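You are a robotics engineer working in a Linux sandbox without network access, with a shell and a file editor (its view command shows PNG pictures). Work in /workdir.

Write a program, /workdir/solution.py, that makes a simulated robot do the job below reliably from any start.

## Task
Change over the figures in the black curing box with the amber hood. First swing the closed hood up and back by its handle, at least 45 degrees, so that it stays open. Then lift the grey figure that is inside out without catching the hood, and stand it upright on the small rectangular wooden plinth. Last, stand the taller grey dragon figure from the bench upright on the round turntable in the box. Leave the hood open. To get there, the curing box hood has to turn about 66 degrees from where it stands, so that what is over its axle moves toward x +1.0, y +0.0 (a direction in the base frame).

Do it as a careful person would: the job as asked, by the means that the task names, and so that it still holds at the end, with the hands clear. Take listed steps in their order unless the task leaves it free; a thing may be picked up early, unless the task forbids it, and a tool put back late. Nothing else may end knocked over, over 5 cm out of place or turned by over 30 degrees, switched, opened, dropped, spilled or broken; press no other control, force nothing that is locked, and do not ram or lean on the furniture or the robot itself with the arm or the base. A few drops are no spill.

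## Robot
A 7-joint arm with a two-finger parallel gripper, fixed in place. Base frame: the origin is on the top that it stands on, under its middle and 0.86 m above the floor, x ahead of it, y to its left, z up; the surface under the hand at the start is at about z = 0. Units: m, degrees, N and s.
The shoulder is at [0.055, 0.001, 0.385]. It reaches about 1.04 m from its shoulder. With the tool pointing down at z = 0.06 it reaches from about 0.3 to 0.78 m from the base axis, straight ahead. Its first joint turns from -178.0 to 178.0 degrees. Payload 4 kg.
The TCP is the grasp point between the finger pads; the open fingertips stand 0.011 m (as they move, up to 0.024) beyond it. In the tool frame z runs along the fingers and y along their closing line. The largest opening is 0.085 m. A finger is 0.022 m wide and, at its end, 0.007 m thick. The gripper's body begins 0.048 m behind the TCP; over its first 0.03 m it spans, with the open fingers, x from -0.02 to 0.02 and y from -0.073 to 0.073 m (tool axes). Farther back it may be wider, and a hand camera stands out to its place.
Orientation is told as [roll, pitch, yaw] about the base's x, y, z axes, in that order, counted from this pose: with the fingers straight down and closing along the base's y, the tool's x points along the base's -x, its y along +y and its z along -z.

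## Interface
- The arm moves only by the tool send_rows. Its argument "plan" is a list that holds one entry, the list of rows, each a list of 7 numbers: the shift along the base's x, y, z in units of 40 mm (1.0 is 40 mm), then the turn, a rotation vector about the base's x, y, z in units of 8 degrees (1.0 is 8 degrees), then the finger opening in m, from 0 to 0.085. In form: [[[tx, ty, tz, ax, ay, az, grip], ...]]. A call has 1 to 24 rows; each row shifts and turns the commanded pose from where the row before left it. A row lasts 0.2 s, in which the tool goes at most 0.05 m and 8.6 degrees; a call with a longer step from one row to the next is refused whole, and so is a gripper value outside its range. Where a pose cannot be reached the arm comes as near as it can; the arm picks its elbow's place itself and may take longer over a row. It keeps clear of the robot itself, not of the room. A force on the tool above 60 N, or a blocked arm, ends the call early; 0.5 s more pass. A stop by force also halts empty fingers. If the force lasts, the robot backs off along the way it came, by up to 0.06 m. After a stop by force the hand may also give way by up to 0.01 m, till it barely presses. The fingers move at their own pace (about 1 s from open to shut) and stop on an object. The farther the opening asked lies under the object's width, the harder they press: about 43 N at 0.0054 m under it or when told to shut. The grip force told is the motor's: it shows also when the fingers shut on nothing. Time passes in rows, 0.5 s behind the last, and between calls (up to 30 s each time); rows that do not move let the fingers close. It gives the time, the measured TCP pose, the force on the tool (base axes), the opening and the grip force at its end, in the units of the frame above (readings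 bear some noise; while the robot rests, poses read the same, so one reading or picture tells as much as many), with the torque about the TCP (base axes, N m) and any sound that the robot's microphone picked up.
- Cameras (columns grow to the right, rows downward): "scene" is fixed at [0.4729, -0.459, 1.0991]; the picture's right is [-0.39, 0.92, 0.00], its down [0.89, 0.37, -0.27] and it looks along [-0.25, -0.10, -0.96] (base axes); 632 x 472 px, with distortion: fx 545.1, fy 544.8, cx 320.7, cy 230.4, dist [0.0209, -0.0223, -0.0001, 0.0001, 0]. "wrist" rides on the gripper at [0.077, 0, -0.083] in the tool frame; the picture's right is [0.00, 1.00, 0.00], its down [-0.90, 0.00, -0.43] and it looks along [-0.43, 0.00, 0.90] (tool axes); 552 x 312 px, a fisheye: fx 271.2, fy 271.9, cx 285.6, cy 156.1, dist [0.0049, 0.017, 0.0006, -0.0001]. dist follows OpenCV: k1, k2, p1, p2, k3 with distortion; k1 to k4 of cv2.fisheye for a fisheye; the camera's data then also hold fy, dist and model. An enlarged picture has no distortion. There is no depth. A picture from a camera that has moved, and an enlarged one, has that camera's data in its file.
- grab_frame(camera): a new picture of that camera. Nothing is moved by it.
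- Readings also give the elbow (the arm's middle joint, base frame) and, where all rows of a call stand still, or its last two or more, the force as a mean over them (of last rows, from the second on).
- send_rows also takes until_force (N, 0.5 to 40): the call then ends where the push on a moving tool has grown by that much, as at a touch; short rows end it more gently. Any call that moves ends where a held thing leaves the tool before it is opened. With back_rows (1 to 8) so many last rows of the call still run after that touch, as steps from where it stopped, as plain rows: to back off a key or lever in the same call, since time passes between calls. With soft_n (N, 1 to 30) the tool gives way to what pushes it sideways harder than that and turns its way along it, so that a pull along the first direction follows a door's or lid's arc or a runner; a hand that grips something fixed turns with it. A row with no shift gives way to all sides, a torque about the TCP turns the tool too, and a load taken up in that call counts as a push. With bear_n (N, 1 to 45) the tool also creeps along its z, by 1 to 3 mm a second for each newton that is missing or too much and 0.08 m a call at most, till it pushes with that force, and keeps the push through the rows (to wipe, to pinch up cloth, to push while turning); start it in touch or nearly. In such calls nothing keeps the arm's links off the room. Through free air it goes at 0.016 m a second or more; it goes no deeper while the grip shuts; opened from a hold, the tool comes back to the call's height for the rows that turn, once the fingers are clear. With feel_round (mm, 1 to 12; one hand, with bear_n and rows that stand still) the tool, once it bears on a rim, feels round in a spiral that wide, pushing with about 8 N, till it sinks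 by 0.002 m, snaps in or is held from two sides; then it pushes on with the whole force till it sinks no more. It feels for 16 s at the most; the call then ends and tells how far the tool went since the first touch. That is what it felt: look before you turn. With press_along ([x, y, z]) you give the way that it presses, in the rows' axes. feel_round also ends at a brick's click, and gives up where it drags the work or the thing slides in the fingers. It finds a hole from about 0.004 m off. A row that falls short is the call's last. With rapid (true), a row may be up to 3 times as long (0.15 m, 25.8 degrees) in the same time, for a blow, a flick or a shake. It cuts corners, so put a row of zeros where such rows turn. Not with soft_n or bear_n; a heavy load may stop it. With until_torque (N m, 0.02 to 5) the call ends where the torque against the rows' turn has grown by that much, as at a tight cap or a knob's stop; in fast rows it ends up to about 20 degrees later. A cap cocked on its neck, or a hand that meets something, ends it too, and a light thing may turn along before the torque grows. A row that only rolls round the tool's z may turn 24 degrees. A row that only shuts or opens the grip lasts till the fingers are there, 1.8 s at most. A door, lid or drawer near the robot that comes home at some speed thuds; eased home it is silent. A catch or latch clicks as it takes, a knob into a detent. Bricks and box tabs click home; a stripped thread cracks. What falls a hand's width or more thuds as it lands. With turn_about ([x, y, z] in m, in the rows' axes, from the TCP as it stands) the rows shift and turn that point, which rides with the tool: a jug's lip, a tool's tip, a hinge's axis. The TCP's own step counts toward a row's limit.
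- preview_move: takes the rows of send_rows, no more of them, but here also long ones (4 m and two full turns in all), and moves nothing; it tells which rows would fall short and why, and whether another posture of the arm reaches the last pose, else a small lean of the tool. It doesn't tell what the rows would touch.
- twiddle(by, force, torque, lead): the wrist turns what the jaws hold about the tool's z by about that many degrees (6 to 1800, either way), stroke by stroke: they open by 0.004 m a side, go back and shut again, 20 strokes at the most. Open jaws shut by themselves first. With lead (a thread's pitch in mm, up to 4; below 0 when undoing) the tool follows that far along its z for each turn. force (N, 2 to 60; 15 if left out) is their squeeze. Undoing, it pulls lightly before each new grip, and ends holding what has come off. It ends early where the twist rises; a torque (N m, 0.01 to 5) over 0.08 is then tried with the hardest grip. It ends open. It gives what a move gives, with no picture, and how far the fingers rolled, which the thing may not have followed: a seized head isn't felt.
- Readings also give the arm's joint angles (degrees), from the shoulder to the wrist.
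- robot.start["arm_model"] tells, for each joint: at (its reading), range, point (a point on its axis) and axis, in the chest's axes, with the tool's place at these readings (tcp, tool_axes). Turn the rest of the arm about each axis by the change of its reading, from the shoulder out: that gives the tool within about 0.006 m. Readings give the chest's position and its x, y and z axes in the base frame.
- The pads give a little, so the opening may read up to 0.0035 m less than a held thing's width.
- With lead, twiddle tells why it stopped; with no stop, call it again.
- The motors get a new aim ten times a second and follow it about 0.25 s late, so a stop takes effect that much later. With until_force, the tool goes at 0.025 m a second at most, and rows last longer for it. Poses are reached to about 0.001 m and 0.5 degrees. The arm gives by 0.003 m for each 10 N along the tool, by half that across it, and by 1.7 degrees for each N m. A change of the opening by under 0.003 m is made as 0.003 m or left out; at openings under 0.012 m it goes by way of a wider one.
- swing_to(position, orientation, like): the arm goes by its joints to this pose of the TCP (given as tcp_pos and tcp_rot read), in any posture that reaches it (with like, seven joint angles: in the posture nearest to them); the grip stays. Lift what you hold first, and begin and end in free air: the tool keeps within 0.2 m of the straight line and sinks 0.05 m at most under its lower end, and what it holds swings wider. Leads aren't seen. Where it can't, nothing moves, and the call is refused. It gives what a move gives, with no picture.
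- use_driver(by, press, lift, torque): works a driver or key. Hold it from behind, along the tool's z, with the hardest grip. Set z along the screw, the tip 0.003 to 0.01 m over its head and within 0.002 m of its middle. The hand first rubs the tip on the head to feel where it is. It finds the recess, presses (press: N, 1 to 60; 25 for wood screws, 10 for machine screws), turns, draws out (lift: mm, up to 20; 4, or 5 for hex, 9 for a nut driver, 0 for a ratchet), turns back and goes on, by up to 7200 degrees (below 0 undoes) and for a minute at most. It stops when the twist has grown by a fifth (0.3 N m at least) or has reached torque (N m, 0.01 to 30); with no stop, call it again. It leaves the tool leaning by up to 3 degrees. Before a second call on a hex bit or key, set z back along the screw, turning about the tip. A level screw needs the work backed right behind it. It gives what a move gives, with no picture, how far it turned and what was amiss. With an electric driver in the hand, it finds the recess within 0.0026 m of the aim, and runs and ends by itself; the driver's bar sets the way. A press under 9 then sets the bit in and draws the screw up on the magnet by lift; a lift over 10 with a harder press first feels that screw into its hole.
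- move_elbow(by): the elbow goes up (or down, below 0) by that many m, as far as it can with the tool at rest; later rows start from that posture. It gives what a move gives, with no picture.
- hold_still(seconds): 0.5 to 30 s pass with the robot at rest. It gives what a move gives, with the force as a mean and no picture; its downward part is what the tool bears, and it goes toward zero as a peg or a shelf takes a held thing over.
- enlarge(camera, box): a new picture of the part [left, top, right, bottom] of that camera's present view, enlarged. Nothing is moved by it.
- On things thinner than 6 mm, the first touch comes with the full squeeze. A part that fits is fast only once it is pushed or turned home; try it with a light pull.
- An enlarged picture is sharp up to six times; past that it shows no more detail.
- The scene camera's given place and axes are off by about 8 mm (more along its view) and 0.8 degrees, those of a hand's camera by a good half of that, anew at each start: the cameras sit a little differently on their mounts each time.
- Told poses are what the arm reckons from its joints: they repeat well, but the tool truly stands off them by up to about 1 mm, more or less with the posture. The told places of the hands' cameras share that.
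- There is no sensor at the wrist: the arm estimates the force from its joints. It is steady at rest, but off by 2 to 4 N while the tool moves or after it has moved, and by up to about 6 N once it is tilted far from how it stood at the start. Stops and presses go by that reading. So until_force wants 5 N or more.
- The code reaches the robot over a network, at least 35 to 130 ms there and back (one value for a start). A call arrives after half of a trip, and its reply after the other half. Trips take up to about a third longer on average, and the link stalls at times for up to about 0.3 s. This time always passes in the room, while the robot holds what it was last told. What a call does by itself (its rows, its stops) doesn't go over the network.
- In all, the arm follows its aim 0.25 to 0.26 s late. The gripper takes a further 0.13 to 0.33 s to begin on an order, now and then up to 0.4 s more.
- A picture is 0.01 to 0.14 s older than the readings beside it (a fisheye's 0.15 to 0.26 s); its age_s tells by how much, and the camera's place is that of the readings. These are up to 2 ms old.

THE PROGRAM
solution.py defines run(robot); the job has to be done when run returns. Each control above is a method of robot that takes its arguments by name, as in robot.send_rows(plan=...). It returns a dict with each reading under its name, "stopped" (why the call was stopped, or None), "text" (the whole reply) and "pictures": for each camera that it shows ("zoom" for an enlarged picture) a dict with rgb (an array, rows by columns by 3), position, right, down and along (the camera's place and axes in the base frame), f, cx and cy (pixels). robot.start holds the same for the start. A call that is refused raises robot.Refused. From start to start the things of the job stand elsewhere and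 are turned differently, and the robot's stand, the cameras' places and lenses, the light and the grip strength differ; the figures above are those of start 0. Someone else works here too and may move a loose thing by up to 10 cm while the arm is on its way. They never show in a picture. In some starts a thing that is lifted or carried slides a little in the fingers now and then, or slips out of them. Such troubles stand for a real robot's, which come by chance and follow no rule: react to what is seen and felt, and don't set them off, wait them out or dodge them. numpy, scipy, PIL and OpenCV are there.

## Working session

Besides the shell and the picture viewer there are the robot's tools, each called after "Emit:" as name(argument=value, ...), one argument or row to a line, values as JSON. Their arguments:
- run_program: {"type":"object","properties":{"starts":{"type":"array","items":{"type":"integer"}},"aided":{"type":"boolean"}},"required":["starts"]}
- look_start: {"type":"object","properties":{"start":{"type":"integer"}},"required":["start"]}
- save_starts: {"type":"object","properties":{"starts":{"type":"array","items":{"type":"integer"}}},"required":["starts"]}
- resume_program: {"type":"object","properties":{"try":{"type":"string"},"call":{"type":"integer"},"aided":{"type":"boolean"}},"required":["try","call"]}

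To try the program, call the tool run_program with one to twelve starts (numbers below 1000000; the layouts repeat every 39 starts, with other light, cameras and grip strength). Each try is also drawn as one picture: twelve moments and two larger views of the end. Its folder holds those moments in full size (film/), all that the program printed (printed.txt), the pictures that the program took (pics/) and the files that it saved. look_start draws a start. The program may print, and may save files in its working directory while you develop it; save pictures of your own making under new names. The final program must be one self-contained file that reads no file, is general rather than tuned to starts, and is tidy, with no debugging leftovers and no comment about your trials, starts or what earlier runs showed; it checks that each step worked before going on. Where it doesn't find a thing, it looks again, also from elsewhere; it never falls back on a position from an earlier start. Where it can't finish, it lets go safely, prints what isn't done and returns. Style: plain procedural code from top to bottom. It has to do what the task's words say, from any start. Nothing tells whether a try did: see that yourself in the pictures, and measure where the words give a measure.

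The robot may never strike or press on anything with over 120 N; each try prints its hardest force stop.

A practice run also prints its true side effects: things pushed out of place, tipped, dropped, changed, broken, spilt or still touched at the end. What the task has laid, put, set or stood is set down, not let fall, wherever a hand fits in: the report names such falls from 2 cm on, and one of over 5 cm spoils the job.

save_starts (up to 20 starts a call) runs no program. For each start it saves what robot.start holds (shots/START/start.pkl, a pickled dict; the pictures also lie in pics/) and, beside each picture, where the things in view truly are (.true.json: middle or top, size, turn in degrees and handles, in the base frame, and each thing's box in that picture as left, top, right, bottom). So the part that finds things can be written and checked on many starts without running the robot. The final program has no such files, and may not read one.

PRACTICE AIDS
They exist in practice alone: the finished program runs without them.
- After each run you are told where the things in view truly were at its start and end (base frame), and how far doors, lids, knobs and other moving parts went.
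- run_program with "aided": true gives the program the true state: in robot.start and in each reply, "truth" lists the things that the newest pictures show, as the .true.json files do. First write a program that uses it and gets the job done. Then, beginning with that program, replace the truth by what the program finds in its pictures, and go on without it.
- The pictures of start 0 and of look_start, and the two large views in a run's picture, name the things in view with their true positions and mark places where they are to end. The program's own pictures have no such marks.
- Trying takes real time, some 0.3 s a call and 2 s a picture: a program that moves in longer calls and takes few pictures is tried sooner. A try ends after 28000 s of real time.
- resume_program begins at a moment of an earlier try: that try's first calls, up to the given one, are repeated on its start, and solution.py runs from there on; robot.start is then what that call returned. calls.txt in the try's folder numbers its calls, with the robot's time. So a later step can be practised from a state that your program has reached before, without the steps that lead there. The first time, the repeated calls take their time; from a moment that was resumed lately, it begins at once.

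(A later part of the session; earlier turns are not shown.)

```bash
cd /workdir; cat src/d_find.py
```

```text
# ---------------------------------------------------------------- finding things

def around(point, reach, step):
    span = np.arange(-reach, reach + step / 2, step)
    return point[0] + span, point[1] + span


def bench_cells(step):
    """Places on the bench before the machines, in the base frame."""
    cells = grid(np.arange(-0.55, -0.11, step), np.arange(-0.36, 0.44, step), [0.0])
    return placed(cells, room.box.at, room.box.axes)


def within(points, thing, size, middle=0.0):
    return (np.abs(local(points, thing) - middle)[..., :2] < size[:2] / 2).all(-1)


def level(points):
    """The height of what a figure would stand on at these places."""
    return np.select([np.linalg.norm((points - room.box.at)[..., :2], axis=-1) < TABLE_RADIUS,
                      within(points, room.box, BOX_SIZE, BOX_MIDDLE), within(points, room.plinth, PLINTH_SIZE)],
                     [TABLE_TOP, BOX_SIZE[2], PLINTH_SIZE[2]], 0.0)


def hood_at(box, angle):
    """The hood as a body with its origin in the middle of its open side."""
    axes = box.axes @ turned(pitch=angle)
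    return body(box.at + box.axes @ HINGE - axes[..., 0] * HOOD_SIZE[0] / 2, axes)


def hood_match(views, hood, scale):
    return outline_match(views, "warm", rectangle(HOOD_SIZE), HOOD_SIZE[2], hood.at, hood.axes, scale, 0.3)


def box_match(views, poses, scale):
    """The amber hood's outline, with the purple button and the cyan display before it."""
    box = flat_body(poses)
    score = 2 * hood_match(views, hood_at(box, 0.0), scale)
    for channel, spots in (("purple", [BUTTON]), ("cyan", DISPLAY + np.outer([-1, 0, 1], [0, 0.02, 0]))):
        spots = placed(spots, box.at, box.axes)
        colour = [sample(view, channel, project(view, spots), 0.005 / pixel_size(view, spots)) for view in views]
        score += np.nan_to_num(np.tanh(np.mean(colour, -1) / 0.3)).max(0) / 2
    return score / 3


def spot_box(view):
    """The box anywhere in one picture, roughly."""
    cyan = sample(view, "cyan", all_pixels(view), 0.008 * view.f / view.at[2])
    cyan = np.nan_to_num(cyan)
    peaks = np.argwhere((cyan == maximum_filter(cyan, 9)) & (cyan > 0.1))
    peaks = peaks[np.argsort(-cyan[tuple(peaks.T)])[:40]]
    if not len(peaks):
        return None
    toward = rays(view, peaks[:, ::-1])
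    displays = view.at + toward * (DISPLAY[2] - view.at[2]) / toward[:, 2:]
    turns = grid(np.arange(-180, 180, 5.0), np.arange(-0.03, 0.031, 0.01))
    offsets = np.einsum("nij,nj->ni", turned(yaw=turns[:, 0]), DISPLAY + np.outer(turns[:, 1], [0, 1, 0]))
    poses = on_level(displays[:, None] - offsets, turns[:, 0]).reshape(-1, 3)
    pose, score = best_fit(lambda p, scale: box_match([view], p, scale), poses, [0.01, 0.01, 5], 0.008)
    return (pose, score) if score > 0.5 else None


def fit_box(views, rough):
    poses = grid(*around(rough, 0.05, 0.01), rough[2] + np.arange(-8, 9, 4))
    return best_fit(lambda p, scale: box_match(views, p, scale), poses, [0.01, 0.01, 4], 0.006)


def fit_hood(views):
    angle, score = best_fit(lambda p, scale: hood_match(views, hood_at(room.box, p[:, 0]), scale),
                            grid(np.arange(0.0, 86.0)), [2], 0.004, keep=3)
    return angle[0], score


def fit_plinth(views, places):
    def score(poses, scale):
        plinth = flat_body(poses)
        return outline_match(views, "warm", rectangle(PLINTH_SIZE, 6), PLINTH_SIZE[2],
                             plinth.at, plinth.axes, scale, 0.2)

    places = places[~within(places, room.box, BOX_SIZE + 0.06, BOX_MIDDLE)]
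    poses = np.concatenate([on_level(places, yaw) for yaw in range(0, 180, 15)])
    pose, score = best_fit(score, poses, [0.012, 0.012, 15], 0.008)
    return flat_body(pose), score


def base_match(views, at, axes, scale):
    return outline_match(views, "dark", circle(BASE_RADIUS), BASE_HEIGHT, at, axes, scale, 0.6)


def rim_match(views, figure, height, scale):
    return loop_match(views, placed(circle(BASE_RADIUS, 24) + height * UP, figure.at, figure.axes), scale)


def faint_lines(views, loops, scale):
    steps = np.concatenate([edge_steps(view, "dark", loop, scale)[0] for view in views for loop in loops], -1)
    faint = np.tanh(np.abs(steps) / 0.05) * np.exp(-(steps / 0.5) ** 2)
    return np.nansum(faint, -1) / np.maximum(np.isfinite(steps).sum(-1), steps.shape[-1] / 3)


def fit_jug(views):
    """The clear jug shows only as faint lines: its rim, its foot and its handle."""
    def score(places, scale):
        return faint_lines(views, [on_level(places, z)[:, None] + circle(radius, 40)
                                   for radius, z in ((JUG_RADIUS, JUG_HEIGHT), (JUG_FOOT, 0.0))], scale)

    place, rating = best_fit(score, bench_cells(0.007)[:, :2], [0.007, 0.007], 0.003)
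    jugs = flat_body(on_level(np.tile(place, (180, 1)), np.arange(0, 360, 2)))
    edge = np.concatenate([np.linspace(a, b, 10) for a, b in zip(JUG_HANDLE, JUG_HANDLE[1:])])
    handle = np.concatenate([edge, edge[::-1] * [1, -1, 1]])
    best = faint_lines(views, [placed(handle, jugs.at, jugs.axes)], 0.002).argmax()
    return body(jugs.at[best], jugs.axes[best]), rating


def map_cells():
    """The map's cells in the box's frame, and the same in the base frame."""
    xs, ys = CORNER[0] + CELL[0] * np.arange(170), CORNER[1] + CELL[1] * np.arange(190)
    cells = grid(xs, ys, [0.0]).reshape(len(xs), len(ys), 3)
    return cells, placed(cells, room.box.at, room.box.axes)


def find_clutter(views):
    """The map's cells that show as bare bench in none of the views."""
    cells, ground = map_cells()
    bare = np.zeros(cells.shape[:2], bool)
    for view in views:
        plain = True
        for channel, limit in (("dark", 0.5), ("warm", 0.22), ("purple", 0.12)):
            usual = np.nanmedian(sample(view, channel, project(view, bench_cells(0.02))))
            plain = plain & (np.abs(sample(view, channel, project(view, ground + 0.02 * UP)) - usual) < limit)
        bare |= plain
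    return ~bare & (cells[..., 0] < -0.11) & ~within(ground, room.box, BOX_SIZE + 0.02, BOX_MIDDLE)


def stereo(views, centre, reach):
    """Gives a function that tells, from 0 to 1, how well the views agree on a surface near points."""
    xs, ys = around(centre, reach, 0.0008)
    ground = grid(xs, ys, [0.0]).reshape(len(xs), len(ys), 3)
    details = [np.where(view.hidden, 0, gaussian_filter(view.channels["dark"], 0.8)
                        - gaussian_filter(view.channels["dark"], 3)) for view in views]
    layers = []
    for z in np.arange(0.0, 0.19, 0.002):
        flats = [cv2.remap(detail, project(view, ground + z * UP).astype(np.float32), None, cv2.INTER_LINEAR)
                 for view, detail in zip(views, details)]
        flats = [(flat, np.sqrt(cv2.blur(flat * flat, (5, 5)) + 0.02 ** 2)) for flat in flats]
        agreement = np.min([cv2.blur(a * b, (5, 5)) / (size_a * size_b)
                            for (a, size_a), (b, size_b) in itertools.combinations(flats, 2)], 0)
        layers.append(cv2.blur(agreement.clip(0), (3, 3))[::2, ::2])
    near, wide = (maximum_filter(np.stack(layers, -1), (n, n, n + 2)) for n in (3, 5))

    def agreement_at(points, scale):
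        index = np.moveaxis((points - ground[0, 0]) / [0.0016, 0.0016, 0.002], -1, 0)
        return map_coordinates(wide if scale > 0.0024 else near, index, order=1)

    return agreement_at


def standing_body(poses):
    """From its foot's [x, y, yaw]."""
    return body(on_level(poses, level(on_level(poses, 0.0))), turned(yaw=poses[..., 2]))


def lying_body(poses, tilt):
    """From its foot's [x, y, heading, spin]."""
    foot = standing_body(poses)
    return body(foot.at + (BASE_RADIUS + 0.002) * UP, foot.axes @ turned(pitch=tilt) @ turned(yaw=poses[..., 3]))


def shape_match(figure, agreement, thing, scale):
    """How well the stereo views show the figure's marks, with free air round them, at this pose."""
    beside = np.concatenate([circle(0.045, 8) + 0.04 * UP, circle(0.045, 8) + 0.07 * UP,
                             circle(0.012, 4) + (figure.height + 0.025) * UP])
    on, off = (agreement(placed(points, thing.at, thing.axes), scale).mean(-1)
               for points in (np.array(figure.marks) / 1000, beside))
    other = next(other for other in room.figures if other is not figure)
    return on - off - (np.linalg.norm(thing.at - other.at, axis=-1) < 0.03)


def fit_standing(figure, views, agreement, centre):
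    def score(poses, scale):
        thing = standing_body(poses)
        return shape_match(figure, agreement, thing, scale) + rim_match(views, thing, BASE_HEIGHT, scale)

    poses = grid(*around(centre, 0.072, 0.004), np.arange(0, 360, 15))
    poses = poses[np.argsort(-shape_match(figure, agreement, standing_body(poses), 0.003))[:6000]]
    pose, rating = best_fit(score, poses, [0.004, 0.004, 15], 0.003)
    shape = shape_match(figure, agreement, standing_body(pose), 0.0012)
    log("fit", figure.name, pose.round(3), round(shape, 2), round(rating, 2))
    return standing_body(pose), rating * (shape > 0.42)


def fit_lying(figure, views, agreement, centre):
    def foot_match(poses, scale):
        thing = lying_body(poses, figure.lying_tilt)
        return base_match(views, thing.at, thing.axes, scale)

    def score(poses, scale):
        return shape_match(figure, agreement, lying_body(poses, figure.lying_tilt), scale) + 2 * foot_match(poses, scale)

    poses = grid(*around(centre, 0.095, 0.005), np.arange(0, 360, 15), [0.0])
    poses = poses[np.argsort(-foot_match(poses, 0.004))[:400], None] + np.outer(range(0, 360, 30), [0, 0, 0, 1])
    pose, rating = best_fit(score, poses.reshape(-1, 4), [0.005, 0.005, 15, 30], 0.003)
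    foot = foot_match(pose, 0.0012)
    log("lying", figure.name, pose.round(3), round(rating - 2 * foot, 2), round(foot, 2))
    return lying_body(pose, figure.lying_tilt) if foot > 0.45 and rating - 2 * foot > 0.33 else None


def fit_figure(figure, views, centre):
    """The figure near the centre, or None. Unless it clearly stands, it may have fallen."""
    agreement = stereo(views, centre, 0.125)
    standing, rating = fit_standing(figure, views, agreement, centre)
    if rating > 1.15:
        return standing
    return fit_lying(figure, views, agreement, centre) or (standing if rating > 0.76 else None)


def facing_skin(figure, eye):
    """Points in the figure's frame, roughly where an eye there sees its lower part."""
    toward = unit(on_level(eye, 0.0))
    across, height = grid(np.arange(-0.018, 0.019, 0.002), np.arange(0.022, figure.grip_height - 0.011, 0.002)).T
    trunk = np.outer(across, np.cross(UP, toward)) + np.outer(height, UP) + 0.006 * toward
    wall = np.concatenate([circle(BASE_RADIUS + 0.001, 80) + z * UP for z in np.arange(-0.002, 0.015, 0.002)])
    top = grid(*around([0, 0], 0.024, 0.0024), [0.018])
    base = np.concatenate([wall, top[np.linalg.norm(top[:, :2], axis=1) < 0.024]])
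    return np.concatenate([trunk, base[base @ toward > -0.007]])


def follow_held(figure, view, lifted):
    """Correct the gripped figure's pose by matching its edges with those in the last view of it.

    Closing jaws shift and spin it on the ground; once lifted, it slides and swings between them.
    Says whether the figure was recognised.
    """
    last_view, last = figure.last_seen
    skin = facing_skin(figure, local(last_view.at, last))
    pinched, closing = local(hand.pose[:3], figure), tool_axes(hand.pose)[:, 1]

    def moved(changes):
        axes = turned(changes[..., 3], changes[..., 4]) @ figure.axes @ turned(yaw=changes[..., 5])
        return body(figure.at + changes[..., :3], axes)

    def doubt(changes):
        thing = moved(changes)
        slide = thing.at + thing.axes @ pinched - hand.pose[:3]
        twist = np.linalg.norm(thing.axes @ (closing @ figure.axes) - closing, axis=-1)
        sunk = np.maximum(level(figure.at) - 0.003 - thing.at[:, 2], 0)
        odd = 0.1 * twist if lifted else np.abs(changes) @ [0, 0, 12, 0.002, 0.002, 0]
        return odd + (slide ** 2).sum(1) / 0.09 ** 2 + (sunk / 0.01) ** 2 + 0.0005 * np.abs(changes[:, 3:]).sum(1)

    def score(changes, scale):
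        points = skin[::7 if len(changes) > 4000 else 3 if len(changes) > 1 else 1]
        thing = moved(changes)
        before = grain(last_view, placed(points, last.at, last.axes), scale)
        now = grain(view, placed(points, thing.at, thing.axes), scale)
        return (unit(now) @ unit(before).conj()).real - doubt(changes)

    rating = unchanged = score(np.zeros((1, 6)), 0.0012)[0]
    if unchanged < 0.65:
        leans = np.arange(-36, 37, 12)
        changes = grid(*around([0, 0], 0.048, 0.004), np.arange(-0.024, 0.013, 0.006), leans, leans, [0.0])
        change, rating = best_fit(score, changes[doubt(changes) < 0.17], [0.004, 0.004, 0.006, 12, 12, 20], 0.003)
        log("  change", (change * [1000, 1000, 1000, 1, 1, 1]).round())
        if rating > max(0.3, unchanged + 0.05):
            vars(figure).update(vars(moved(change)))
    log("held", round(unchanged, 2), round(rating, 2), (figure.at + figure.axes[:, 2] * (0.053 if figure.height > 0.1 else 0.0365)).round(3), "tilt", round(tilt_of(figure)))
    if rating > 0.3:
        figure.last_seen = view, body(figure.at, figure.axes)
    return rating > 0.3
```

```bash
cd /workdir; cat src/e_plan.py
```

```text
# ---------------------------------------------------------------- planning

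def tilt_of(thing):
    return np.degrees(np.arccos(np.clip(thing.axes[..., 2, 2], -1, 1)))


def is_standing(figure):
    return tilt_of(figure) < 45


def spine(figure):
    return figure.at + np.outer([0.1, 0.45, 0.8], figure.axes[:, 2]) * figure.height


def map_room(moving):
    """Map the floor to carry over, and how far each place is from all but the moving figure."""
    cells, ground = map_cells()
    x, y = cells[..., 0], cells[..., 1]

    def disc(middle, radius, height):
        return height * (np.linalg.norm((ground - middle)[..., :2], axis=-1) < radius)

    known = within(ground, room.plinth, PLINTH_SIZE + 0.03)
    for point in np.concatenate([spine(figure) for figure in room.figures]):
        known |= disc(point, 0.042, True)
    button, post = placed([BUTTON, LAMP_POST], room.box.at, room.box.axes)
    room.clutter &= ~known
    low = np.max([level(ground), CLUTTER_HEIGHT * room.clutter, disc(button, 0.014, BUTTON[2])], 0)
    tall = [disc(post, 0.012, LAMP_POST[2])]
    tall += [height * ((x > front) & (y > right) & (y < left)) for front, right, left, height in MACHINES]
    tall += [disc(point, 0.033, point[2] + 0.025) for figure in room.figures if figure is not moving
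             for point in spine(figure)]
    if room.jug is not None:
        tall += [disc(room.jug.at, JUG_RADIUS + 0.003, JUG_HEIGHT),
                 disc(room.jug.at + 0.085 * room.jug.axes[:, 0], 0.02, JUG_HEIGHT - 0.01)]
    heights = CELL[2] * np.arange(80)
    solid = heights <= np.max([low, *tall], 0)[..., None] + 0.001
    near = (x > -0.1) & (np.abs(y) < 0.12)
    inside = local(ground[near][:, None] + np.outer(heights, UP), hood_at(room.box, room.hood_angle))
    solid[near] |= (np.abs(inside - HOOD_SIZE[2] / 2 * UP) < HOOD_SIZE / 2 + 0.002).all(-1)
    room.distance = distance_transform_edt(~solid, CELL)
    room.floor = maximum_filter(low, footprint=np.hypot(*np.mgrid[-7:8, -7:8]) < 7.1)


def on_map(table, points, order):
    index = np.moveaxis((local(points, room.box) - CORNER) / CELL, -1, 0)
    return map_coordinates(table, index[:table.ndim], order=order, mode="nearest")


def crowding(centres, radii):
    """0 where all the balls have room, and 1 for each one that just touches something."""
    gaps = on_map(room.distance, centres, 1) - radii
    return (np.clip(1 - gaps / 0.02, 0, 2) ** 3).sum(-1)


def strain(poses):
    """0 for poses that the arm takes with ease, elbow up, and over 1 near its limits or the shelf."""
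    arm, fingers = backed(poses, WRIST_BACK)[..., :3] - hand.shoulder, tool_axes(poses)[..., 2]
    span = np.linalg.norm(arm, axis=-1)
    along = np.clip((FOREARM ** 2 + span ** 2 - UPPER_ARM ** 2) / (2 * FOREARM * span), -1, 1)[..., None]
    forearm = along * unit(arm) + np.sqrt(1 - along ** 2) * unit(np.cross(arm, np.cross(arm, UP)))
    bend, lean = np.degrees(np.arccos(np.clip([(forearm * fingers).sum(-1), -fingers[..., 2]], -1, 1)))
    twist = np.abs(poses[..., 5] - bearing(poses) - 180)
    from_shelf = np.linalg.norm(local(hand.shoulder + arm, room.box)[..., :2] - SHELF_CORNER, axis=-1)
    excess = [(span - 0.68) / 0.025, (0.42 - span) / 0.04, (twist - 158) / 10, (30 - bend) / 8, (bend - 108) / 8,
              (lean - 44) / 8, (0.29 - from_shelf) / 0.03]
    return (np.maximum(excess, 0) ** 2).sum(0)


def way_in(poses):
    """From above, down to the stand-off, then along the fingers to the pose."""
    return [raised(backed(poses, STAND_OFF), 0.06), backed(poses, STAND_OFF), backed(poses, STAND_OFF / 2), poses]


def stance_cost(poses):
    way = np.array(way_in(poses))
    return (crowding(placed(HAND[:, :3], way[..., :3], tool_axes(way)), HAND[:, 3]) + strain(way)).max(0)


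def in_tool(figure, pose):
    tool = tool_axes(pose)
    return body((figure.at - pose[:3]) @ tool, tool.T @ figure.axes)


def in_room(held, pose):
    tool = tool_axes(pose)
    return body(pose[:3] + tool @ held.at, tool @ held.axes)


def set_down_poses(held, pose, spots):
    """Poses that stand the held figure on one of the spots, with their costs, best first.

    Its heavy base rights the figure, so it may be left a little tilted where room is short.
    """
    axis = in_room(held, pose).axes[:, 2]
    tilt = tilt_of(in_room(held, pose))
    choices = grid(np.arange(len(spots)), np.arange(0, 360, 5 if len(spots) == 1 else 15) + pose[5],
                   np.unique(np.minimum([0, 8, 16, 24, 32], tilt)))
    spot, yaw, left = spots[choices[:, 0].astype(int)], choices[:, 1], choices[:, 2]
    righting = Rotation.from_rotvec(np.outer(tilt - left, unit(np.cross(axis, UP))), degrees=True).as_matrix()
    angles = on_level(angles_of(righting @ tool_axes(pose)), yaw)
    foot = on_level(spot, level(spot) + BASE_RADIUS * np.sin(np.radians(left)))
    poses = pose_of(foot - tool_axes(np.c_[foot, angles]) @ held.at, angles)
    cost = (stance_cost(poses) + (left / 16) ** 2 + 0.003 * np.abs(poses - pose)[:, 3:].sum(1)
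            + 4 * np.linalg.norm(poses[:, :2] - pose[:2], axis=1))
    order = np.argsort(cost)
    return poses[order], cost[order]


def from_button(points):
    return np.linalg.norm((local(points, room.box) - BUTTON)[..., :2], axis=-1)


def free_spots(figure):
    """The nearest level places with room for the figure, well back from the bench's edge."""
    spots = grid(*around(figure.at, 0.24, 0.03), [0.0])
    spots = np.concatenate([[figure.goal.at], on_level(spots, level(spots))])
    even = np.ptp(level(spots[:, None] + circle(0.032, 8)), axis=1) == 0
    roomy = on_map(room.distance, on_level(spots, level(spots) + 0.06), 1) > 0.045
    bare = on_map(room.floor, spots, 0) <= level(spots) + 0.001
    depth = local(spots, room.box)[:, 0]
    spots = spots[even & roomy & bare & (from_button(spots) > 0.07) & (depth > -0.43) & (depth < 0.025)]
    return spots[np.argsort(np.linalg.norm(spots - figure.at, axis=1))[:20]]


def grasp_poses(figure, spots):
    """Poses to take the figure in, with their costs, best first. A lying one is taken by its base."""
    if is_standing(figure):
        yaw, lean = grid(np.arange(0, 360, 4), figure.lean + np.arange(-14, 15, 7)).T
        turn, leeway, shift, extra = np.array(figure.grips).T
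        facing = np.degrees(np.arctan2(figure.axes[1, 0], figure.axes[0, 0]))
        off = ((facing - yaw[:, None] - turn + 180) % 360 - 180) / leeway
        costs = np.minimum(0.7 * off ** 2, 6) + extra
        cost = costs.min(1) + ((lean - figure.lean) / 12) ** 2
        grip = figure.at + figure.grip_height * UP + turned(yaw=yaw)[:, :, 1] * shift[np.abs(off).argmin(1), None]
        poses = backed(pose_of(grip, np.c_[0 * yaw, -lean, yaw]), 0.005)
    else:
        heading = np.degrees(np.arctan2(figure.axes[1, 2], figure.axes[0, 2]))
        yaw, lean = grid(np.add.outer([heading, heading + 180], [-8, 0, 8]).ravel(), np.arange(-42, 43, 6)).T
        poses = backed(pose_of(figure.at + 0.009 * figure.axes[:, 2], np.c_[0 * yaw, -lean, yaw]), 0.008)
        cost = 50 * (tool_axes(poses)[:, :, 2] @ figure.axes[:, 2] < -0.58) + 30 * (1 - np.abs(np.cos(np.radians(yaw - heading))))
    cost = cost + stance_cost(poses)
    best = np.argsort(cost)[:24]
    cost = cost[best] + [set_down_poses(in_tool(figure, pose), pose, spots)[1][0] for pose in poses[best]]
    return poses[best][np.argsort(cost)], np.sort(cost)


def lay_ways(figure, held, nodes, count):
    """Ways of the hand that take the figure's foot through the nodes, with their lengths and costs.

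    The figure keeps as low as the things under it and beside the hand allow, so that it cannot fall far.
    """
    rim = placed(circle(BASE_RADIUS, 8), held.at, held.axes)
    core = held.at + np.outer([0.45, 0.8], held.axes[:, 2]) * figure.height
    balls = np.concatenate([HAND, np.c_[rim + 0.008 * held.axes[:, 2], [0.0] * 8], np.c_[core, [0.028] * 2]])
    ways = np.concatenate([np.linspace(nodes[:, k], nodes[:, k + 1], count, axis=1) for k in range(4)], 1)
    feet, tools = ways[..., :3].copy(), tool_axes(ways)
    floor = on_map(room.floor, feet, 0)
    underside = np.concatenate([placed(rim, 0 * UP, tools)[..., 2], placed(core, 0 * UP, tools)[..., 2] - 0.026], -1)
    ways[..., :3] = on_level(feet - tools @ held.at, floor + CARRY_GAP - underside.min(-1))
    lifts = np.array([0, 0.012, 0.03, 0.05, 0.075, 0.11, 0.15])
    centres = placed(balls[:, :3], ways[..., :3], tools)
    costs = np.stack([0.25 * crowding(centres + lift * UP, balls[:, 3]) + lift + 10 * lift ** 2 for lift in lifts], -1)
    ways[..., 2] += lifts[costs.argmin(-1)]
    lengths = (np.linalg.norm(np.gradient(feet[..., :2], axis=1), axis=-1)
               + 0.001 * np.abs(np.gradient(ways[..., 3:], axis=1)).sum(-1))
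    hazards = floor - level(feet) + np.clip(0.07 - from_button(feet), 0, 0.03) * 30
    drops = ways[..., 2] + underside.min(-1) - level(feet)
    return ways, np.cumsum(lengths, 1), drops, ((0.05 + costs.min(-1) + hazards + 0.1 * strain(ways)) * lengths).sum(1)


def carry_way(figure, held, ends):
    """The cheapest way to just over one of the end poses: on to a place with room, turn there, then on.
    The last part may lead through a gate before the box.

    Gives its poses and how many of them make up the next leg. A leg ends low over the ground.
    """
    start, ends = (np.concatenate([p[..., :3] + tool_axes(p) @ held.at, p[..., 3:]], -1) for p in (hand.pose, ends))
    turning = np.concatenate([[start[:3]], ends[:, :3], bench_cells(0.05)])
    turning = turning[local(turning, room.box)[:, 0] > min(-0.45, local(start[:3], room.box)[0] - 0.001)]
    nodes = np.tile(start, (1 + len(GATES), len(turning), len(ends), 5, 1))
    nodes[..., 2:, :] = ends[:, None]
    nodes[..., 1:4, :3] = turning[:, None, None]
    nodes[1:, ..., 3, :3] = placed(GATES, room.box.at, room.box.axes)[:, None, None]
    nodes = nodes.reshape(-1, 5, 6)
    for count, keep in ((12, 16), (60, 1)):
        ways, gone, drops, costs = lay_ways(figure, held, nodes, count)
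        best = np.argsort(costs)[:keep]
        nodes = nodes[best]
    way, gone, drops = ways[best[0]], gone[best[0]], drops[best[0]]
    ramped = (way[:, 2] - 3 * np.maximum(np.abs(gone - gone[:, None]) - 0.008, 0)).max(1)
    drops += ramped - way[:, 2]
    way[:, 2] = ramped
    kept = np.diff((gone[-1] - gone) // 0.012, append=-1) != 0
    way, gone, low = way[kept], gone[kept], drops[kept] < CARRY_GAP + 0.014
    halts = np.append((low[:-1] & (gone[:-1] > 0.04) & (~low[1:] | (gone[:-1] > 0.16)) & (gone[-1] - gone[:-1] > 0.03)), True)
    log("way", round(costs[best[0]], 3), nodes[0, 1, :2].round(2), way[-1].round(3), "drop", drops.max().round(3), "leg", round(gone[halts.argmax()], 2), round(gone[-1], 2))
    return np.concatenate([[raised(hand.pose, max(0.0, way[0, 2] - hand.pose[2]))], way]), halts.argmax() + 2
```

```bash
cd /workdir; cat src/f_job.py; cat dev/dbg.py dev/mk.sh dev/ls.sh dev/lg.sh
```

```text
# ---------------------------------------------------------------- the job

def box_pose(pose):
    return pose_of(room.box.at + room.box.axes @ pose[:3], np.add(pose[3:], room.box_yaw * UP))


def is_at(pose, slack=0.005):
    gap = np.abs(hand.pose - pose)
    return gap[:3].max() < slack and gap[3:].max() < 4


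def high(pose):
    """The pose at the height for travelling, drawn toward the shoulder if it is out of reach there."""
    pose = raised(pose, max(0.0, TRAVEL_HEIGHT - pose[2]))
    arm = backed(pose, WRIST_BACK)[:3] - hand.shoulder
    excess = np.linalg.norm(arm[:2]) - np.sqrt(LONGEST_ARM ** 2 - arm[2] ** 2)
    return pose - max(0.0, excess) * np.r_[unit(arm[:2]), 0, 0, 0, 0]


def travel_way(pose):
    """Up, across and down. Wide turns are made upright over the middle of the bench."""
    way = [high(hand.pose), high(pose), pose]
    if abs(pose[5] - hand.pose[5]) > 100:
        way[1:1] = [np.r_[box_pose(REST)[:5], yaw] for yaw in (hand.pose[5], pose[5])]
    return way


def travel(pose):
    for _ in range(3):
        keep_elbow_up()
        if not move(*travel_way(pose)):
            return
    raise RuntimeError("the arm's way is blocked")


def look_from(poses):
    views = []
    for pose in poses:
        travel(box_pose(pose))
        views.append(take_view())
    return views


def set_box(pose):
    room.box, room.box_yaw = flat_body(pose), pose[2]


def rough_box():
    """Look for the box with the scene camera, then with the wrist camera from round the robot."""
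    rows, columns = hand.robot.start["pictures"]["scene"]["rgb"].shape[:2]
    for swing in (0, -35, -35, 35, 35, 35, 35):
        if swing:
            toward = bearing(hand.pose) + swing
            move(pose_of(turned(yaw=toward) @ [0.42, 0, 0.5], [0, -10, toward + 15]))
        scene = make_view(hand.robot.enlarge(camera="scene", box=[0, 0, columns, rows])["pictures"]["zoom"])
        found = spot_box(scene) or spot_box(take_view())
        if found:
            return found[0]
    raise RuntimeError("the curing box was not found")


def find_box():
    """Place the box exactly, and learn from the same views how the wrist camera sits."""
    for _ in range(2):
        rough = rough_box()
        set_box(rough)
        hand.lens.error = np.zeros(6)
        views = look_from(BENCH_LOOKS + BOX_LOOKS)
        hand.lens.error = mounting_error(views)
        pose, rating = fit_box([shifted(view, hand.lens.error) for view in views], rough)
        log("box", pose.round(3), round(rating, 2), (hand.lens.error * 1000).round())
        if rating > 0.6:
            return set_box(pose)
    raise RuntimeError("the curing box was not seen clearly")


def hood_is_open():
    for poses in ([HOOD_LOOK], [BOX_LOOKS[-1], BENCH_LOOKS[-1], HOOD_LOOK]):
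        room.hood_angle, rating = fit_hood(look_from(poses))
        log("hood", round(room.hood_angle, 1), round(rating, 2))
        if rating > 0.45:
            return room.hood_angle > HOOD_OPEN
    raise RuntimeError("the hood was not seen clearly")


def handle_pose(angle):
    """The hand comes from the side, so that one attitude serves the whole swing."""
    tool = room.box.axes @ turned(pitch=-22) @ turned(roll=-41) @ turned(yaw=90) * [-1, 1, -1]
    bar = room.box.at + room.box.axes @ (HINGE + turned(pitch=angle) @ (HANDLE - HINGE))
    return backed(pose_of(bar, angles_of(tool)), 0.015)


def open_hood():
    for _ in range(4):
        if hood_is_open():
            return
        angle = room.hood_angle if room.hood_angle > 3 else 0.0
        grasp = handle_pose(angle)
        hand.grip = 0.028
        travel(backed(grasp, 0.075))
        move(grasp, step=0.01, until_force=8)
        if is_at(grasp):
            set_grip(0.0)
            if 0.003 < hand.width < 0.012:
                move(*[handle_pose(a) for a in np.linspace(angle, HOOD_SWING, 25)[1:]])
            set_grip(0.018)
        move(backed(hand.pose, 0.06), step=0.015)
        move(np.r_[room.box.at + room.box.axes @ BESIDE_HOOD, grasp[3:]])
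        set_grip(OPEN)
    if not hood_is_open():
        raise RuntimeError("the hood would not open")


def survey_bench():
    """Find the plinth, the jug and the small things in the way, and give the views."""
    views = []
    for poses in (BENCH_LOOKS, BOX_LOOKS + [np.add(pose, [0.04, -0.04, -0.03, 0, 0, 15]) for pose in BENCH_LOOKS]):
        views += look_from(poses)
        plinth, rating = fit_plinth(views, bench_cells(0.012))
        log("plinth", plinth.at.round(3), round(rating, 2))
        if rating > 0.52:
            vars(room.plinth).update(vars(plinth))
            jug, rating = fit_jug(views)
            log("jug", jug.at.round(3), jug.axes[:2, 0].round(1), round(rating, 2))
            room.jug = jug if rating > 0.5 else None
            room.clutter = find_clutter(views)
            return views
    raise RuntimeError("the plinth was not found")


def look_down(place):
    """Three close views from above, for stereo. Over the box they keep before the raised hood."""
    place = on_level(place, level(place))
    under_hood = within(place, room.box, BOX_SIZE, BOX_MIDDLE) * np.clip(local(place, room.box)[0] + 0.06, 0, 0.1)
    views = []
    for offset in circle(0.033, 3):
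        travel(pose_above(place - under_hood * room.box.axes[:, 0]) + np.r_[offset, 0, 0, 0])
        views.append(take_view(place + 0.03 * UP, 0.14))
    return views


def likely_places(figure):
    """Where the figure is expected, then whatever else stands on the bench and the box's top, nearest first."""
    expected = spine(figure)[1]
    cells = np.concatenate([map_cells()[1][room.clutter], placed(grid([-0.12, 0], [-0.05, 0.05], [0.0]).repeat(20, 0),
                                                                 room.box.at, room.box.axes)])
    cells = cells[within(cells, room.box, BENCH_SIZE, BENCH_MIDDLE)]
    places = [expected]
    for _ in range(14):
        cells = cells[np.linalg.norm((cells - places[-1])[:, :2], axis=1) > 0.06]
        if not len(cells):
            break
        nearest = cells[np.linalg.norm(cells - expected, axis=1).argmin()]
        places.append(cells[np.linalg.norm(cells - nearest, axis=1) < 0.06].mean(0))
    return places


def find_figure(figure, places):
    """Look at these places in turn until the figure is seen. Says whether it was."""
    for place in places:
        views = look_down(place)
        follow_plinth(views)
        found = fit_figure(figure, views, place)
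        if found and np.linalg.norm((found.at - place)[:2]) > 0.055:
            found = fit_figure(figure, look_down(found.at), found.at)
        if found:
            vars(figure).update(vars(found))
            return True
    return False


def first_guess(views):
    """Where the bench's views show a round black base."""
    def score(places, scale):
        return base_match(views, on_level(places, 0.0), np.eye(3), scale)

    return on_level(best_fit(score, bench_cells(0.006)[:, :2], [0.006, 0.006], 0.004)[0], 0.0)


def has_moved(figure):
    """A last look, from the stand-off, for the rim of the figure's base."""
    view = take_view(figure.at, 0.08)
    feet = body(on_level(grid(*around(figure.at, 0.006, 0.001)), figure.at[2]), figure.axes)
    rating = (rim_match([view], feet, 0.0, 0.0015) + rim_match([view], feet, BASE_HEIGHT, 0.0015)).max()
    log("last look", round(rating, 2))
    return rating < 0.15


def is_holding():
    return hand.grip == 0 and hand.width > 0.004 and hand.squeeze > 5


def let_go():
    set_grip(OPEN)
    hand.load = None
    move(backed(hand.pose, STAND_OFF), step=0.015)


def pick_up(figure, spots):
    """Grip the figure. Says whether it is held."""
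    poses, costs = grasp_poses(figure, spots)
    untried = (pose for pose in poses[costs < 25] if not any(
        np.abs((pose - tried) * [1000, 1000, 1000, 1, 1, 1]).max() < 10 for tried in figure.tried))
    grasp = next((pose for pose in untried if in_reach(travel_way(way_in(pose)[0]) + way_in(pose))), None)
    if grasp is None:
        raise RuntimeError(f"there is no room to take the {figure.name}")
    log("grasp", grasp.round(3), "rel", round((np.degrees(np.arctan2(figure.axes[1, 0], figure.axes[0, 0])) - grasp[5] + 180) % 360 - 180), costs[:2].round(2), costs[[np.array_equal(p, grasp) for p in poses]].round(2))
    travel(way_in(grasp)[0])
    if move(backed(grasp, STAND_OFF), step=0.02) or has_moved(figure):
        return False
    figure.tried.append(grasp)
    move(grasp, step=0.008, until_force=7)
    if is_at(grasp):
        figure.last_seen = take_view(), body(figure.at, figure.axes)
        log("pregrip", figure.name, figure.at.round(4), figure.axes.round(3))
        set_grip(0.0)
        log("closed", hand.width, hand.squeeze)
        if is_holding() and follow_held(figure, take_view(), lifted=False):
            hand.load = figure
            return True
    let_go()
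    return False


def touch_down(height):
    """Lower the hand until what it holds bears on something, which is expected at this height."""
    for _ in range(2):
        move(raised(hand.pose, level(hand.pose[:3]) + 0.01 - hand.pose[2]), step=0.0025, until_force=6)
        log("touch", round(1000 * (hand.pose[2] - height)), hand.width)
        if hand.pose[2] < height + 0.005 or not is_holding():
            break


def carry(figure, spots):
    """Carry the gripped figure to one of the spots, leg by leg, and set it down.

    If it has shifted much in the fingers, it is set down nearby, to be gripped anew.
    """
    held = gripped = in_tool(figure, hand.pose)
    move(raised(hand.pose, CARRY_GAP), step=0.006)
    for legs_left in range(14, -1, -1):
        view = take_view()
        vars(figure).update(vars(in_room(held, hand.pose)))
        log("at", hand.pose.round(3), hand.width, round(hand.squeeze))
        if not is_holding():
            return let_go()
        recognised = follow_held(figure, view, lifted=True)
        held = in_tool(figure, hand.pose)
        slide = local(np.zeros(3), held)[2] - local(np.zeros(3), gripped)[2]
        if spots is None and (not recognised or slide > 0.016 or held.axes[:, 2] @ gripped.axes[:, 2] < 0.94):
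            spots = free_spots(figure)
            log("loose grip", round(slide, 3), spots[:1].round(2))
        if figure.goal is room.plinth and follow_plinth([view]):
            map_room(figure)
        ends = set_down_poses(held, hand.pose, figure.goal.at[None] if spots is None else spots)[0]
        gaps = np.abs(ends[:8] - hand.pose)
        there = (gaps[:, :2].max(1) < (0.005 if spots is None else 0.02)) & (gaps[:, 3:].max(1) < 9)
        if there.any() or not legs_left:
            break
        ways = (carry_way(figure, held, ends[k:k + 2]) for k in range(0, 24, 2))
        leg = next((way[:count] for way, count in ways if in_reach(way)), None)
        if leg is None:
            break
        keep_elbow_up()
        move(*leg, step=0.02)
    touch_down(ends[there.argmax(), 2] if there.any() else hand.pose[2] - figure.at[2] + level(figure.at))
    figure.tried.clear()
    let_go()


def follow_plinth(views):
    """Says whether these views show that the plinth has been moved, and notes its new place."""
    plinth, rating = fit_plinth(views, grid(*around(room.plinth.at, 0.11, 0.012), [0.0]))
    moved = rating > 0.55 and np.linalg.norm(plinth.at - room.plinth.at) > 0.006
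    if rating > 0.4: log("  plinth now", (1000 * (plinth.at - room.plinth.at)).round(), round(rating, 2))
    if moved:
        vars(room.plinth).update(vars(plinth))
    return moved


def is_placed(figure):
    return is_standing(figure) and np.linalg.norm((figure.at - figure.goal.at)[:2]) < 0.015


def put_in_place(figure):
    """Move the figure until a look shows it upright in its place. If it has fallen, stand it up first."""
    for _ in range(8):
        if not find_figure(figure, likely_places(figure)):
            raise RuntimeError(f"the {figure.name} was not found")
        if is_placed(figure):
            return
        map_room(figure)
        spots = None if is_standing(figure) else free_spots(figure)
        if pick_up(figure, figure.goal.at[None] if spots is None else spots):
            carry(figure, spots)
            if is_placed(figure) and find_figure(figure, [figure.at]) and is_placed(figure):
                return
        survey_bench()
    raise RuntimeError(f"the {figure.name} could not be set in its place")


def run(robot):
    begin(robot)
    to_do = ["open the hood", "stand the robot figure on the plinth", "stand the dragon on the turntable"]
    try:
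        find_box()
        open_hood()
        to_do.pop(0)
        views = survey_bench()
        robot_figure = SimpleNamespace(**ROBOT, at=room.box.at, axes=np.eye(3), goal=room.plinth, tried=[])
        dragon = SimpleNamespace(**DRAGON, at=first_guess(views), axes=np.eye(3), goal=room.box, tried=[])
        room.figures = [robot_figure, dragon]
        find_figure(dragon, likely_places(dragon))
        put_in_place(robot_figure)
        to_do.pop(0)
        survey_bench()
        put_in_place(dragon)
        to_do = ["make sure that the robot figure still stands and the hood is still open"]
        put_in_place(robot_figure)
        open_hood()
        travel(box_pose(REST))
    except (RuntimeError, robot.Refused) as problem:
        if hand.load:
            touch_down(hand.pose[2] - CARRY_GAP)
        if hand.grip == 0:
            let_go()
        print(f"Stopped, since {problem}. Not done: {'; '.join(to_do)}.")

# ---- dev only
import pickle, time as _time
_L=[]
def log(*a):
    _L.append(' '.join(str(x.tolist() if isinstance(x,np.ndarray) else x) for x in a)); open('log.txt','w').write('\n'.join(_L)+'\n')
def truth(r): return {t['name']:t for t in r.get('truth',[])}
def _wrap(robot):
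    class W:
        start=robot.start; Refused=robot.Refused; n=0; name=None; last=None; t=0; calls=0; q=[0]*7
        def __getattr__(s,k): s.calls+=1; return getattr(robot,k)
        def send_rows(s,**k):
            s.calls+=1; r=robot.send_rows(**k); s.t=r['t']; s.q=r['joint angles']; s.elbow=r['elbow']
            if r['stopped'] and 'as was asked' not in r['stopped']: log('  !stop',s.calls,r['stopped'][:90],r['tcp_pos'],r['force'])
            if 'out of reach' in r['text']: log('  !short',s.calls,[l for l in r['text'].split('\n') if 'out of reach' in l][0][48:],r['tcp_pos'],r['tcp_rot'])
            if r['elbow'][0]>0.36: log('  !elbow',s.calls,r['elbow'],r['joint angles'])
            return r
        def move_elbow(s,**k):
            s.calls+=1; r=robot.move_elbow(**k); log('  lift',s.calls,hand.elbow.round(2),np.round(r['elbow'],2),'j3',s.q[2],r['joint angles'][2],'j7',r['joint angles'][6],(1000*(r['tcp_pos']-hand.pose[:3])).round()); return r
        def preview_move(s,**k):
            s.calls+=1; r=robot.preview_move(**k)
            if 'every row is in reach' not in r['text']: log('  !preview',r['text'][:200].replace('\n',' '))
            return r
        def enlarge(s,**k):
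            s.calls+=1; r=robot.enlarge(**k); s.last=r
            if k['camera']=='wrist': r['p']=hand.pose[:3].copy(); r['R']=tool_axes(hand.pose); r['width']=hand.width; r['err']=hand.lens.error
            s.n+=1; pickle.dump(r,open(f'{s.name or "z%03d"%s.n}.pkl','wb')); s.name=None
            T=truth(r); log(f'    z{s.n:03d} call {s.calls} t {s.t}',*[f"{n[4]} {T[n]['centre']} yaw {T[n]['yaw']} tilt {T[n]['tilt']} foot {T[n]['foot_top_z'][0]}" for n in ('raw robot casting','raw dragon casting') if n in T and hand.grip==0],*([f"tt {T['curing box turntable top']['yaw']}"] if 'curing box turntable top' in T else []))
            return r
    return W()
_run=run
def run(robot):
    np.set_printoptions(suppress=True); _run(_wrap(robot)); log('end',hand.robot.t)
#!/bin/sh
cd /workdir; cat src/[a-z]_*.py dev/dbg.py "$@" > solution.py; python3 -m pyflakes solution.py 2>/dev/null; python3 -c "import ast;ast.parse(open('solution.py').read())"; wc -l solution.py
#!/bin/sh
# short log: no truth lines unless $2
/workdir/dev/lg.sh $1 220 | grep -v "plinth now\|^jug\|^pregrip\|^hood\|change\|^way\|  lift\|^at \|^box" | sed 's/ r \[\([^]]*\)\] yaw [-0-9.]* / r \1 /; s/ d \[\([^]]*\)\] yaw [-0-9.]* / d \1 /; s/\([^0-9]\)0\./\1./g; s/,//g; s/ call [0-9]* t [0-9.]*//; s/ tt .*//' | { [ -n "$2" ] && cat || grep -v "^    z"; } | cut -c1-130 | awk '/^held/{printf "%s h(%s %s t%s)", "", $2,$3,$NF; h=1; next} {if(h)print ""; h=0; print}'
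#!/bin/sh
grep -v "^    z[0-9]* call [0-9]* t [0-9.]*\( tt [-0-9.]*\)\?$" /workdir/runs/$1/log.txt | cut -c1-${2:-150}
```

```bash
cd /workdir; for s in 2 3 0 15 14; do echo "== $s"; dev/ls.sh 025_start$s | cut -c1-140; done; ls runs/025_start12 | head -80; cat dev/h.py
```

```text
== 2
plinth [.081 -.619 .0] .83
fit dragon [.08 -.738 288.0] .74 1.36
fit robot figure [.461 -.714 -4.95] .75 1.06
lying robot figure [.51 -.77 342.75 20.4] .66 .19
grasp [.458 -.713 .097 .0 -38.0 -20.0] rel 15 [2.13 2.33] [2.13]
last look .4
closed .0161 43.8
 h(.62 .73 t4) h(.76 .76 t3) h(.12 .58 t10) h(.6 .71 t1) h(.82 .82 t1)
touch -2 .0161
fit robot figure [.077 -.618 334.5] .77 1.33
plinth [.081 -.62 .0] .76
fit dragon [.08 -.738 285.75] .72 1.31
grasp [.09 -.744 .074 .0 -32.0 224.0] rel 62 [2.64 2.69] [2.64]
last look .78
closed .0488 42.7
 h(.76 .76 t0) h(.82 .82 t0) h(.43 .75 t3) h(.71 .71 t4) h(.57 .79 t4) h(.45 .78 t6) h(.74 .74 t6) h(.75 .75 t6)
touch -1 .0476
fit dragon [.457 -.688 40.95] .59 .97
lying dragon [.439 -.678 338.25 265.5] .46 .25
fit robot figure [.077 -.618 334.5] .76 1.35
end 274.0
== 3
  !elbow 26 [.37 -.2047 .582] [-32.5 61.7 21.6 50.0 5.0 29.4 -65.5]
  !elbow 27 [.37 -.2047 .582] [-32.6 61.7 21.5 49.4 5.0 29.9 -65.4]
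plinth [.185 -.766 .0] .85
fit dragon [.137 -.59 70.5] .79 1.41
fit robot figure [.481 -.628 178.05] .54 .89
lying robot figure [.515 -.718 340.2 24.0] .51 .18
grasp [.478 -.627 .097 .0 -38.0 -4.0] rel -178 [1.39 1.4] [1.39]
last look .38
closed .016 41.2
 h(.67 .67 t0) h(.57 .61 t0) h(.23 .62 t3) h(.52 .58 t3) h(.24 .62 t8)
touch -3 .0164
fit robot figure [.192 -.769 151.2] .72 1.33
plinth [.184 -.767 .0] .77
fit dragon [.137 -.59 70.95] .82 1.44
grasp [.133 -.58 .074 .0 -32.0 8.0] rel 63 [1.78 1.81] [1.78]
last look .77
closed .0492 41.1
 h(.93 .93 t0) h(.25 .92 t1)
  !stop 139 stopped in row 5: the held thing left the tool; the commanded pose is now the measured one [.1665 -.5914 .0977] [-.3 -
 h(.0 .56 t6)
loose grip .025 [[.14 -.6 .0]]
touch -2 .008
plinth [.184 -.766 .0] .79
fit dragon [.145 -.599 94.2] .83 1.45
grasp [.138 -.59 .074 .0 -32.0 24.0] rel 70 [2.05 2.22] [2.05]
last look .76
closed .0512 39.3
 h(.92 .92 t0) h(.96 .96 t0) h(.65 .84 t1) h(.71 .71 t1) h(.72 .72 t1)
touch 1 .0496
fit dragon [.467 -.641 66.45] .46 .86
lying dragon [.474 -.713 345.0 172.5] .5 .18
fit robot figure [.191 -.77 151.8] .73 1.33
end 277.2
== 0
plinth [.018 -.702 .0] .85
fit dragon [.278 -.398 124.2] .76 1.43
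fit robot figure [.472 -.701 153.0] .76 1.14
lying robot figure [.476 -.699 71.25 280.5] .59 .16
grasp [.469 -.699 .097 .0 -38.0 -28.0] rel -179 [1.82 1.83] [1.82]
last look .32
closed .0159 42.6
 h(.67 .67 t0) h(.77 .77 t0) h(.18 .65 t4) h(.75 .75 t0) h(.88 .88 t0)
touch -2 .0159
fit robot figure [.016 -.7 150.75] .74 1.35
plinth [.019 -.702 .0] .84
fit dragon [.278 -.398 123.75] .75 1.41
grasp [.277 -.401 .074 .0 -32.0 104.0] rel 20 [2.8 2.81] [2.8]
last look .74
closed .0303 41.5
 h(.49 .69 t3) h(.88 .88 t3) h(.43 .88 t1) h(.55 .78 t5) h(.87 .87 t4) h(.75 .75 t4) h(.85 .85 t4)
touch 0 .0296
fit dragon [.463 -.687 -10.2] .62 .93
lying dragon [.521 -.638 266.25 232.5] .42 .24
fit robot figure [.016 -.7 151.8] .74 1.34
end 253.7
== 15
  !elbow 27 [.372 -.1989 .5859] [-31.7 61.1 23.7 51.7 2.7 28.4 -64.3]
  !elbow 28 [.3721 -.199 .5851] [-31.5 61.2 23.7 51.4 2.7 28.7 -64.4]
plinth [.213 -.689 .0] .86
fit dragon [.291 -.369 156.45] .74 1.37
fit robot figure [.475 -.65 245.55] .71 1.04
lying robot figure [.516 -.683 315.0 -12.0] .53 .19
grasp [.472 -.649 .097 .0 -38.0 -24.0] rel -90 [1.66 1.7] [1.66]
last look .44
closed .0626 37.8
 h(.87 .87 t0) h(.72 .72 t0) h(.6 .69 t1) h(.67 .67 t1)
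touch -1 .0619
fit robot figure [.211 -.69 229.2] .75 1.32
plinth [.213 -.688 .0] .75
fit dragon [.291 -.369 156.0] .74 1.39
grasp [.297 -.38 .074 .0 -32.0 44.0] rel 112 [2.46 2.57] [2.46]
last look .73
closed .0476 35.5
 h(.55 .82 t2) h(.83 .83 t2) h(.55 .67 t1) h(.75 .75 t1)
touch 0 .0469
fit dragon [.463 -.634 112.05] .54 .89
lying dragon [.464 -.717 349.5 291.0] .59 .14
fit robot figure [.212 -.69 228.75] .74 1.31
end 230.2
== 14
  !short 18 row 6 (row 6: joint 4 at its end (1 is at the shoulder); short by .004 m and 3.0 degrees) [.2239 -.6486 .3114] [-.4 -9
plinth [.062 -.654 .0] .86
fit dragon [.025 -.481 210.0] .8 1.42
fit robot figure [.45 -.677 240.0] .75 1.12
lying robot figure [.449 -.68 35.25 248.4] .6 .21
grasp [.447 -.676 .097 .0 -38.0 -28.0] rel -92 [2.16 2.23] [2.16]
last look .42
closed .0624 40.7
 h(.97 .97 t0) h(.81 .81 t0) h(.61 .69 t3) h(.67 .67 t0) h(.78 .78 t0)
touch 1 .0614
fit robot figure [.06 -.655 223.8] .75 1.32
plinth [.062 -.654 .0] .82
fit dragon [.025 -.481 208.8] .79 1.4
grasp [.018 -.489 .074 .0 -32.0 -24.0] rel -127 [2.36 2.4] [2.36]
last look .66
closed .0499 40.4
 h(.84 .84 t0) h(.95 .95 t0) h(.81 .81 t0) h(.83 .83 t0) h(.74 .74 t0) h(.8 .8 t0)
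touch 1 .0496
fit dragon [.465 -.687 214.5] .47 .95
lying dragon [.488 -.671 230.25 266.1] .5 .22
fit robot figure [.06 -.655 222.75] .76 1.33
end 247.1
calls.txt
film
film.png
log.txt
pics
printed.txt
solution.py
z001.pkl
z002.pkl
z003.pkl
z004.pkl
z005.pkl
z006.pkl
z007.pkl
z008.pkl
z009.pkl
z010.pkl
z011.pkl
z012.pkl
z013.pkl
z014.pkl
z015.pkl
z016.pkl
z017.pkl
z018.pkl
z019.pkl
z020.pkl
z021.pkl
z022.pkl
z023.pkl
z024.pkl
z025.pkl
z026.pkl
z027.pkl
z028.pkl
z029.pkl
z030.pkl
z031.pkl
z032.pkl
z033.pkl
z034.pkl
z035.pkl
z036.pkl
z037.pkl
z038.pkl
z039.pkl
z040.pkl
z041.pkl
z042.pkl
z043.pkl
z044.pkl
z045.pkl
z046.pkl
z047.pkl
z048.pkl
z049.pkl
z050.pkl
z051.pkl
z052.pkl
z053.pkl
z054.pkl
z055.pkl
z056.pkl
z057.pkl
z058.pkl
z059.pkl
z060.pkl
z061.pkl
z062.pkl
z063.pkl
z064.pkl
z065.pkl
z066.pkl
z067.pkl
z068.pkl
z069.pkl
z070.pkl
z071.pkl
z072.pkl
z073.pkl
import sys,pickle,glob,time,numpy as np,cv2
src=''.join(open(f).read() for f in sorted(glob.glob('/workdir/src/[a-z]_*.py')))
exec(compile(src,'src','exec'),globals())
log=lambda *a:None
STARTS=[0,1,3,5,9,12,14,15,26,33,35,36]
R0=np.diag([-1.,1,-1])
def ld(path):
    r=pickle.load(open(f'/workdir/runs/{path}.pkl','rb')); v=make_view(r['pictures']['zoom']); v.T={t['name']:t for t in r.get('truth',[])}
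    if 'p' in r: mask_fingers(v,r['p'],r['R'],r['width']); v.p=r['p']; v.R=r['R']
    return v
_c={}
def dataset(s):
    V={n:ld(f'011_start{s}/{n}') for n in 'v0 v1 v2 v3 h b r p d'.split()}
    try: e=pickle.load(open(f'/tmp/cal{s}.pkl','rb'))
    except Exception: e=mounting_error([V[n] for n in('v0','v1','v2','v3')]); pickle.dump(e,open(f'/tmp/cal{s}.pkl','wb'))
    T={}
    for n in ['d','p','r','b','h','v3','v2','v1','v0']: T.update(V[n].T)
    return {n:shifted(v,e) for n,v in V.items()},T,e
def mm(v): return np.round(1000*np.asarray(v),1)
def draw(v,P,col=(0,255,0),im=None):
    if im is None: im=np.ascontiguousarray((255*(v.rgb[:,:,::-1]/255.)**0.7).astype(np.uint8))
    for u in project(v,np.reshape(P,(-1,3))):
        if np.abs(u).max()<5000: cv2.circle(im,(int(round(u[0])),int(round(u[1]))),1,col,-1)
    return im
def mont(ims,cols,W=None):
    if W: ims=[cv2.resize(i,(W,W*i.shape[0]//i.shape[1]),interpolation=cv2.INTER_AREA) for i in ims]
    ims=list(ims)
    while len(ims)%cols: ims.append(np.zeros_like(ims[0]))
    cv2.imwrite('/workdir/dev/v.png',np.vstack([np.hstack(ims[i:i+cols]) for i in range(0,len(ims),cols)]))
STARTS2=[0,5,9,15,33,35]
def dataset2(s):
    V={n:ld(f'014_start{s}/{n}') for n in 's0 s1 s2 s3 s4 s5 d0 d1 d2 r0 r1 r2 h o'.split()}
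    try: e=pickle.load(open(f'/tmp/cal2_{s}.pkl','rb'))
    except Exception: e=mounting_error([V[f's{i}'] for i in range(6)]); pickle.dump(e,open(f'/tmp/cal2_{s}.pkl','wb'))
    T={}
    for n in list(V)[::-1]: T.update(V[n].T)
    return {n:shifted(v,e) for n,v in V.items()},T,e
def ldz(run,n):
    r=pickle.load(open(f'/workdir/runs/{run}/z{n:03d}.pkl','rb')); v=shifted(make_view(r['pictures']['zoom']),r['err']); v.T={t['name']:t for t in r.get('truth',[])}
    mask_fingers(v,r['p'],r['R'],r['width']); v.p=r['p']; v.R=r['R']; v.width=r['width']
    return v
def pic(v,gamma=0.7,mask=False):
    im=np.ascontiguousarray((255*(v.rgb[:,:,::-1]/255.)**gamma).astype(np.uint8))
    if mask: im[v.hidden]=im[v.hidden]//2+np.array([60,0,0],np.uint8)
    return im
```

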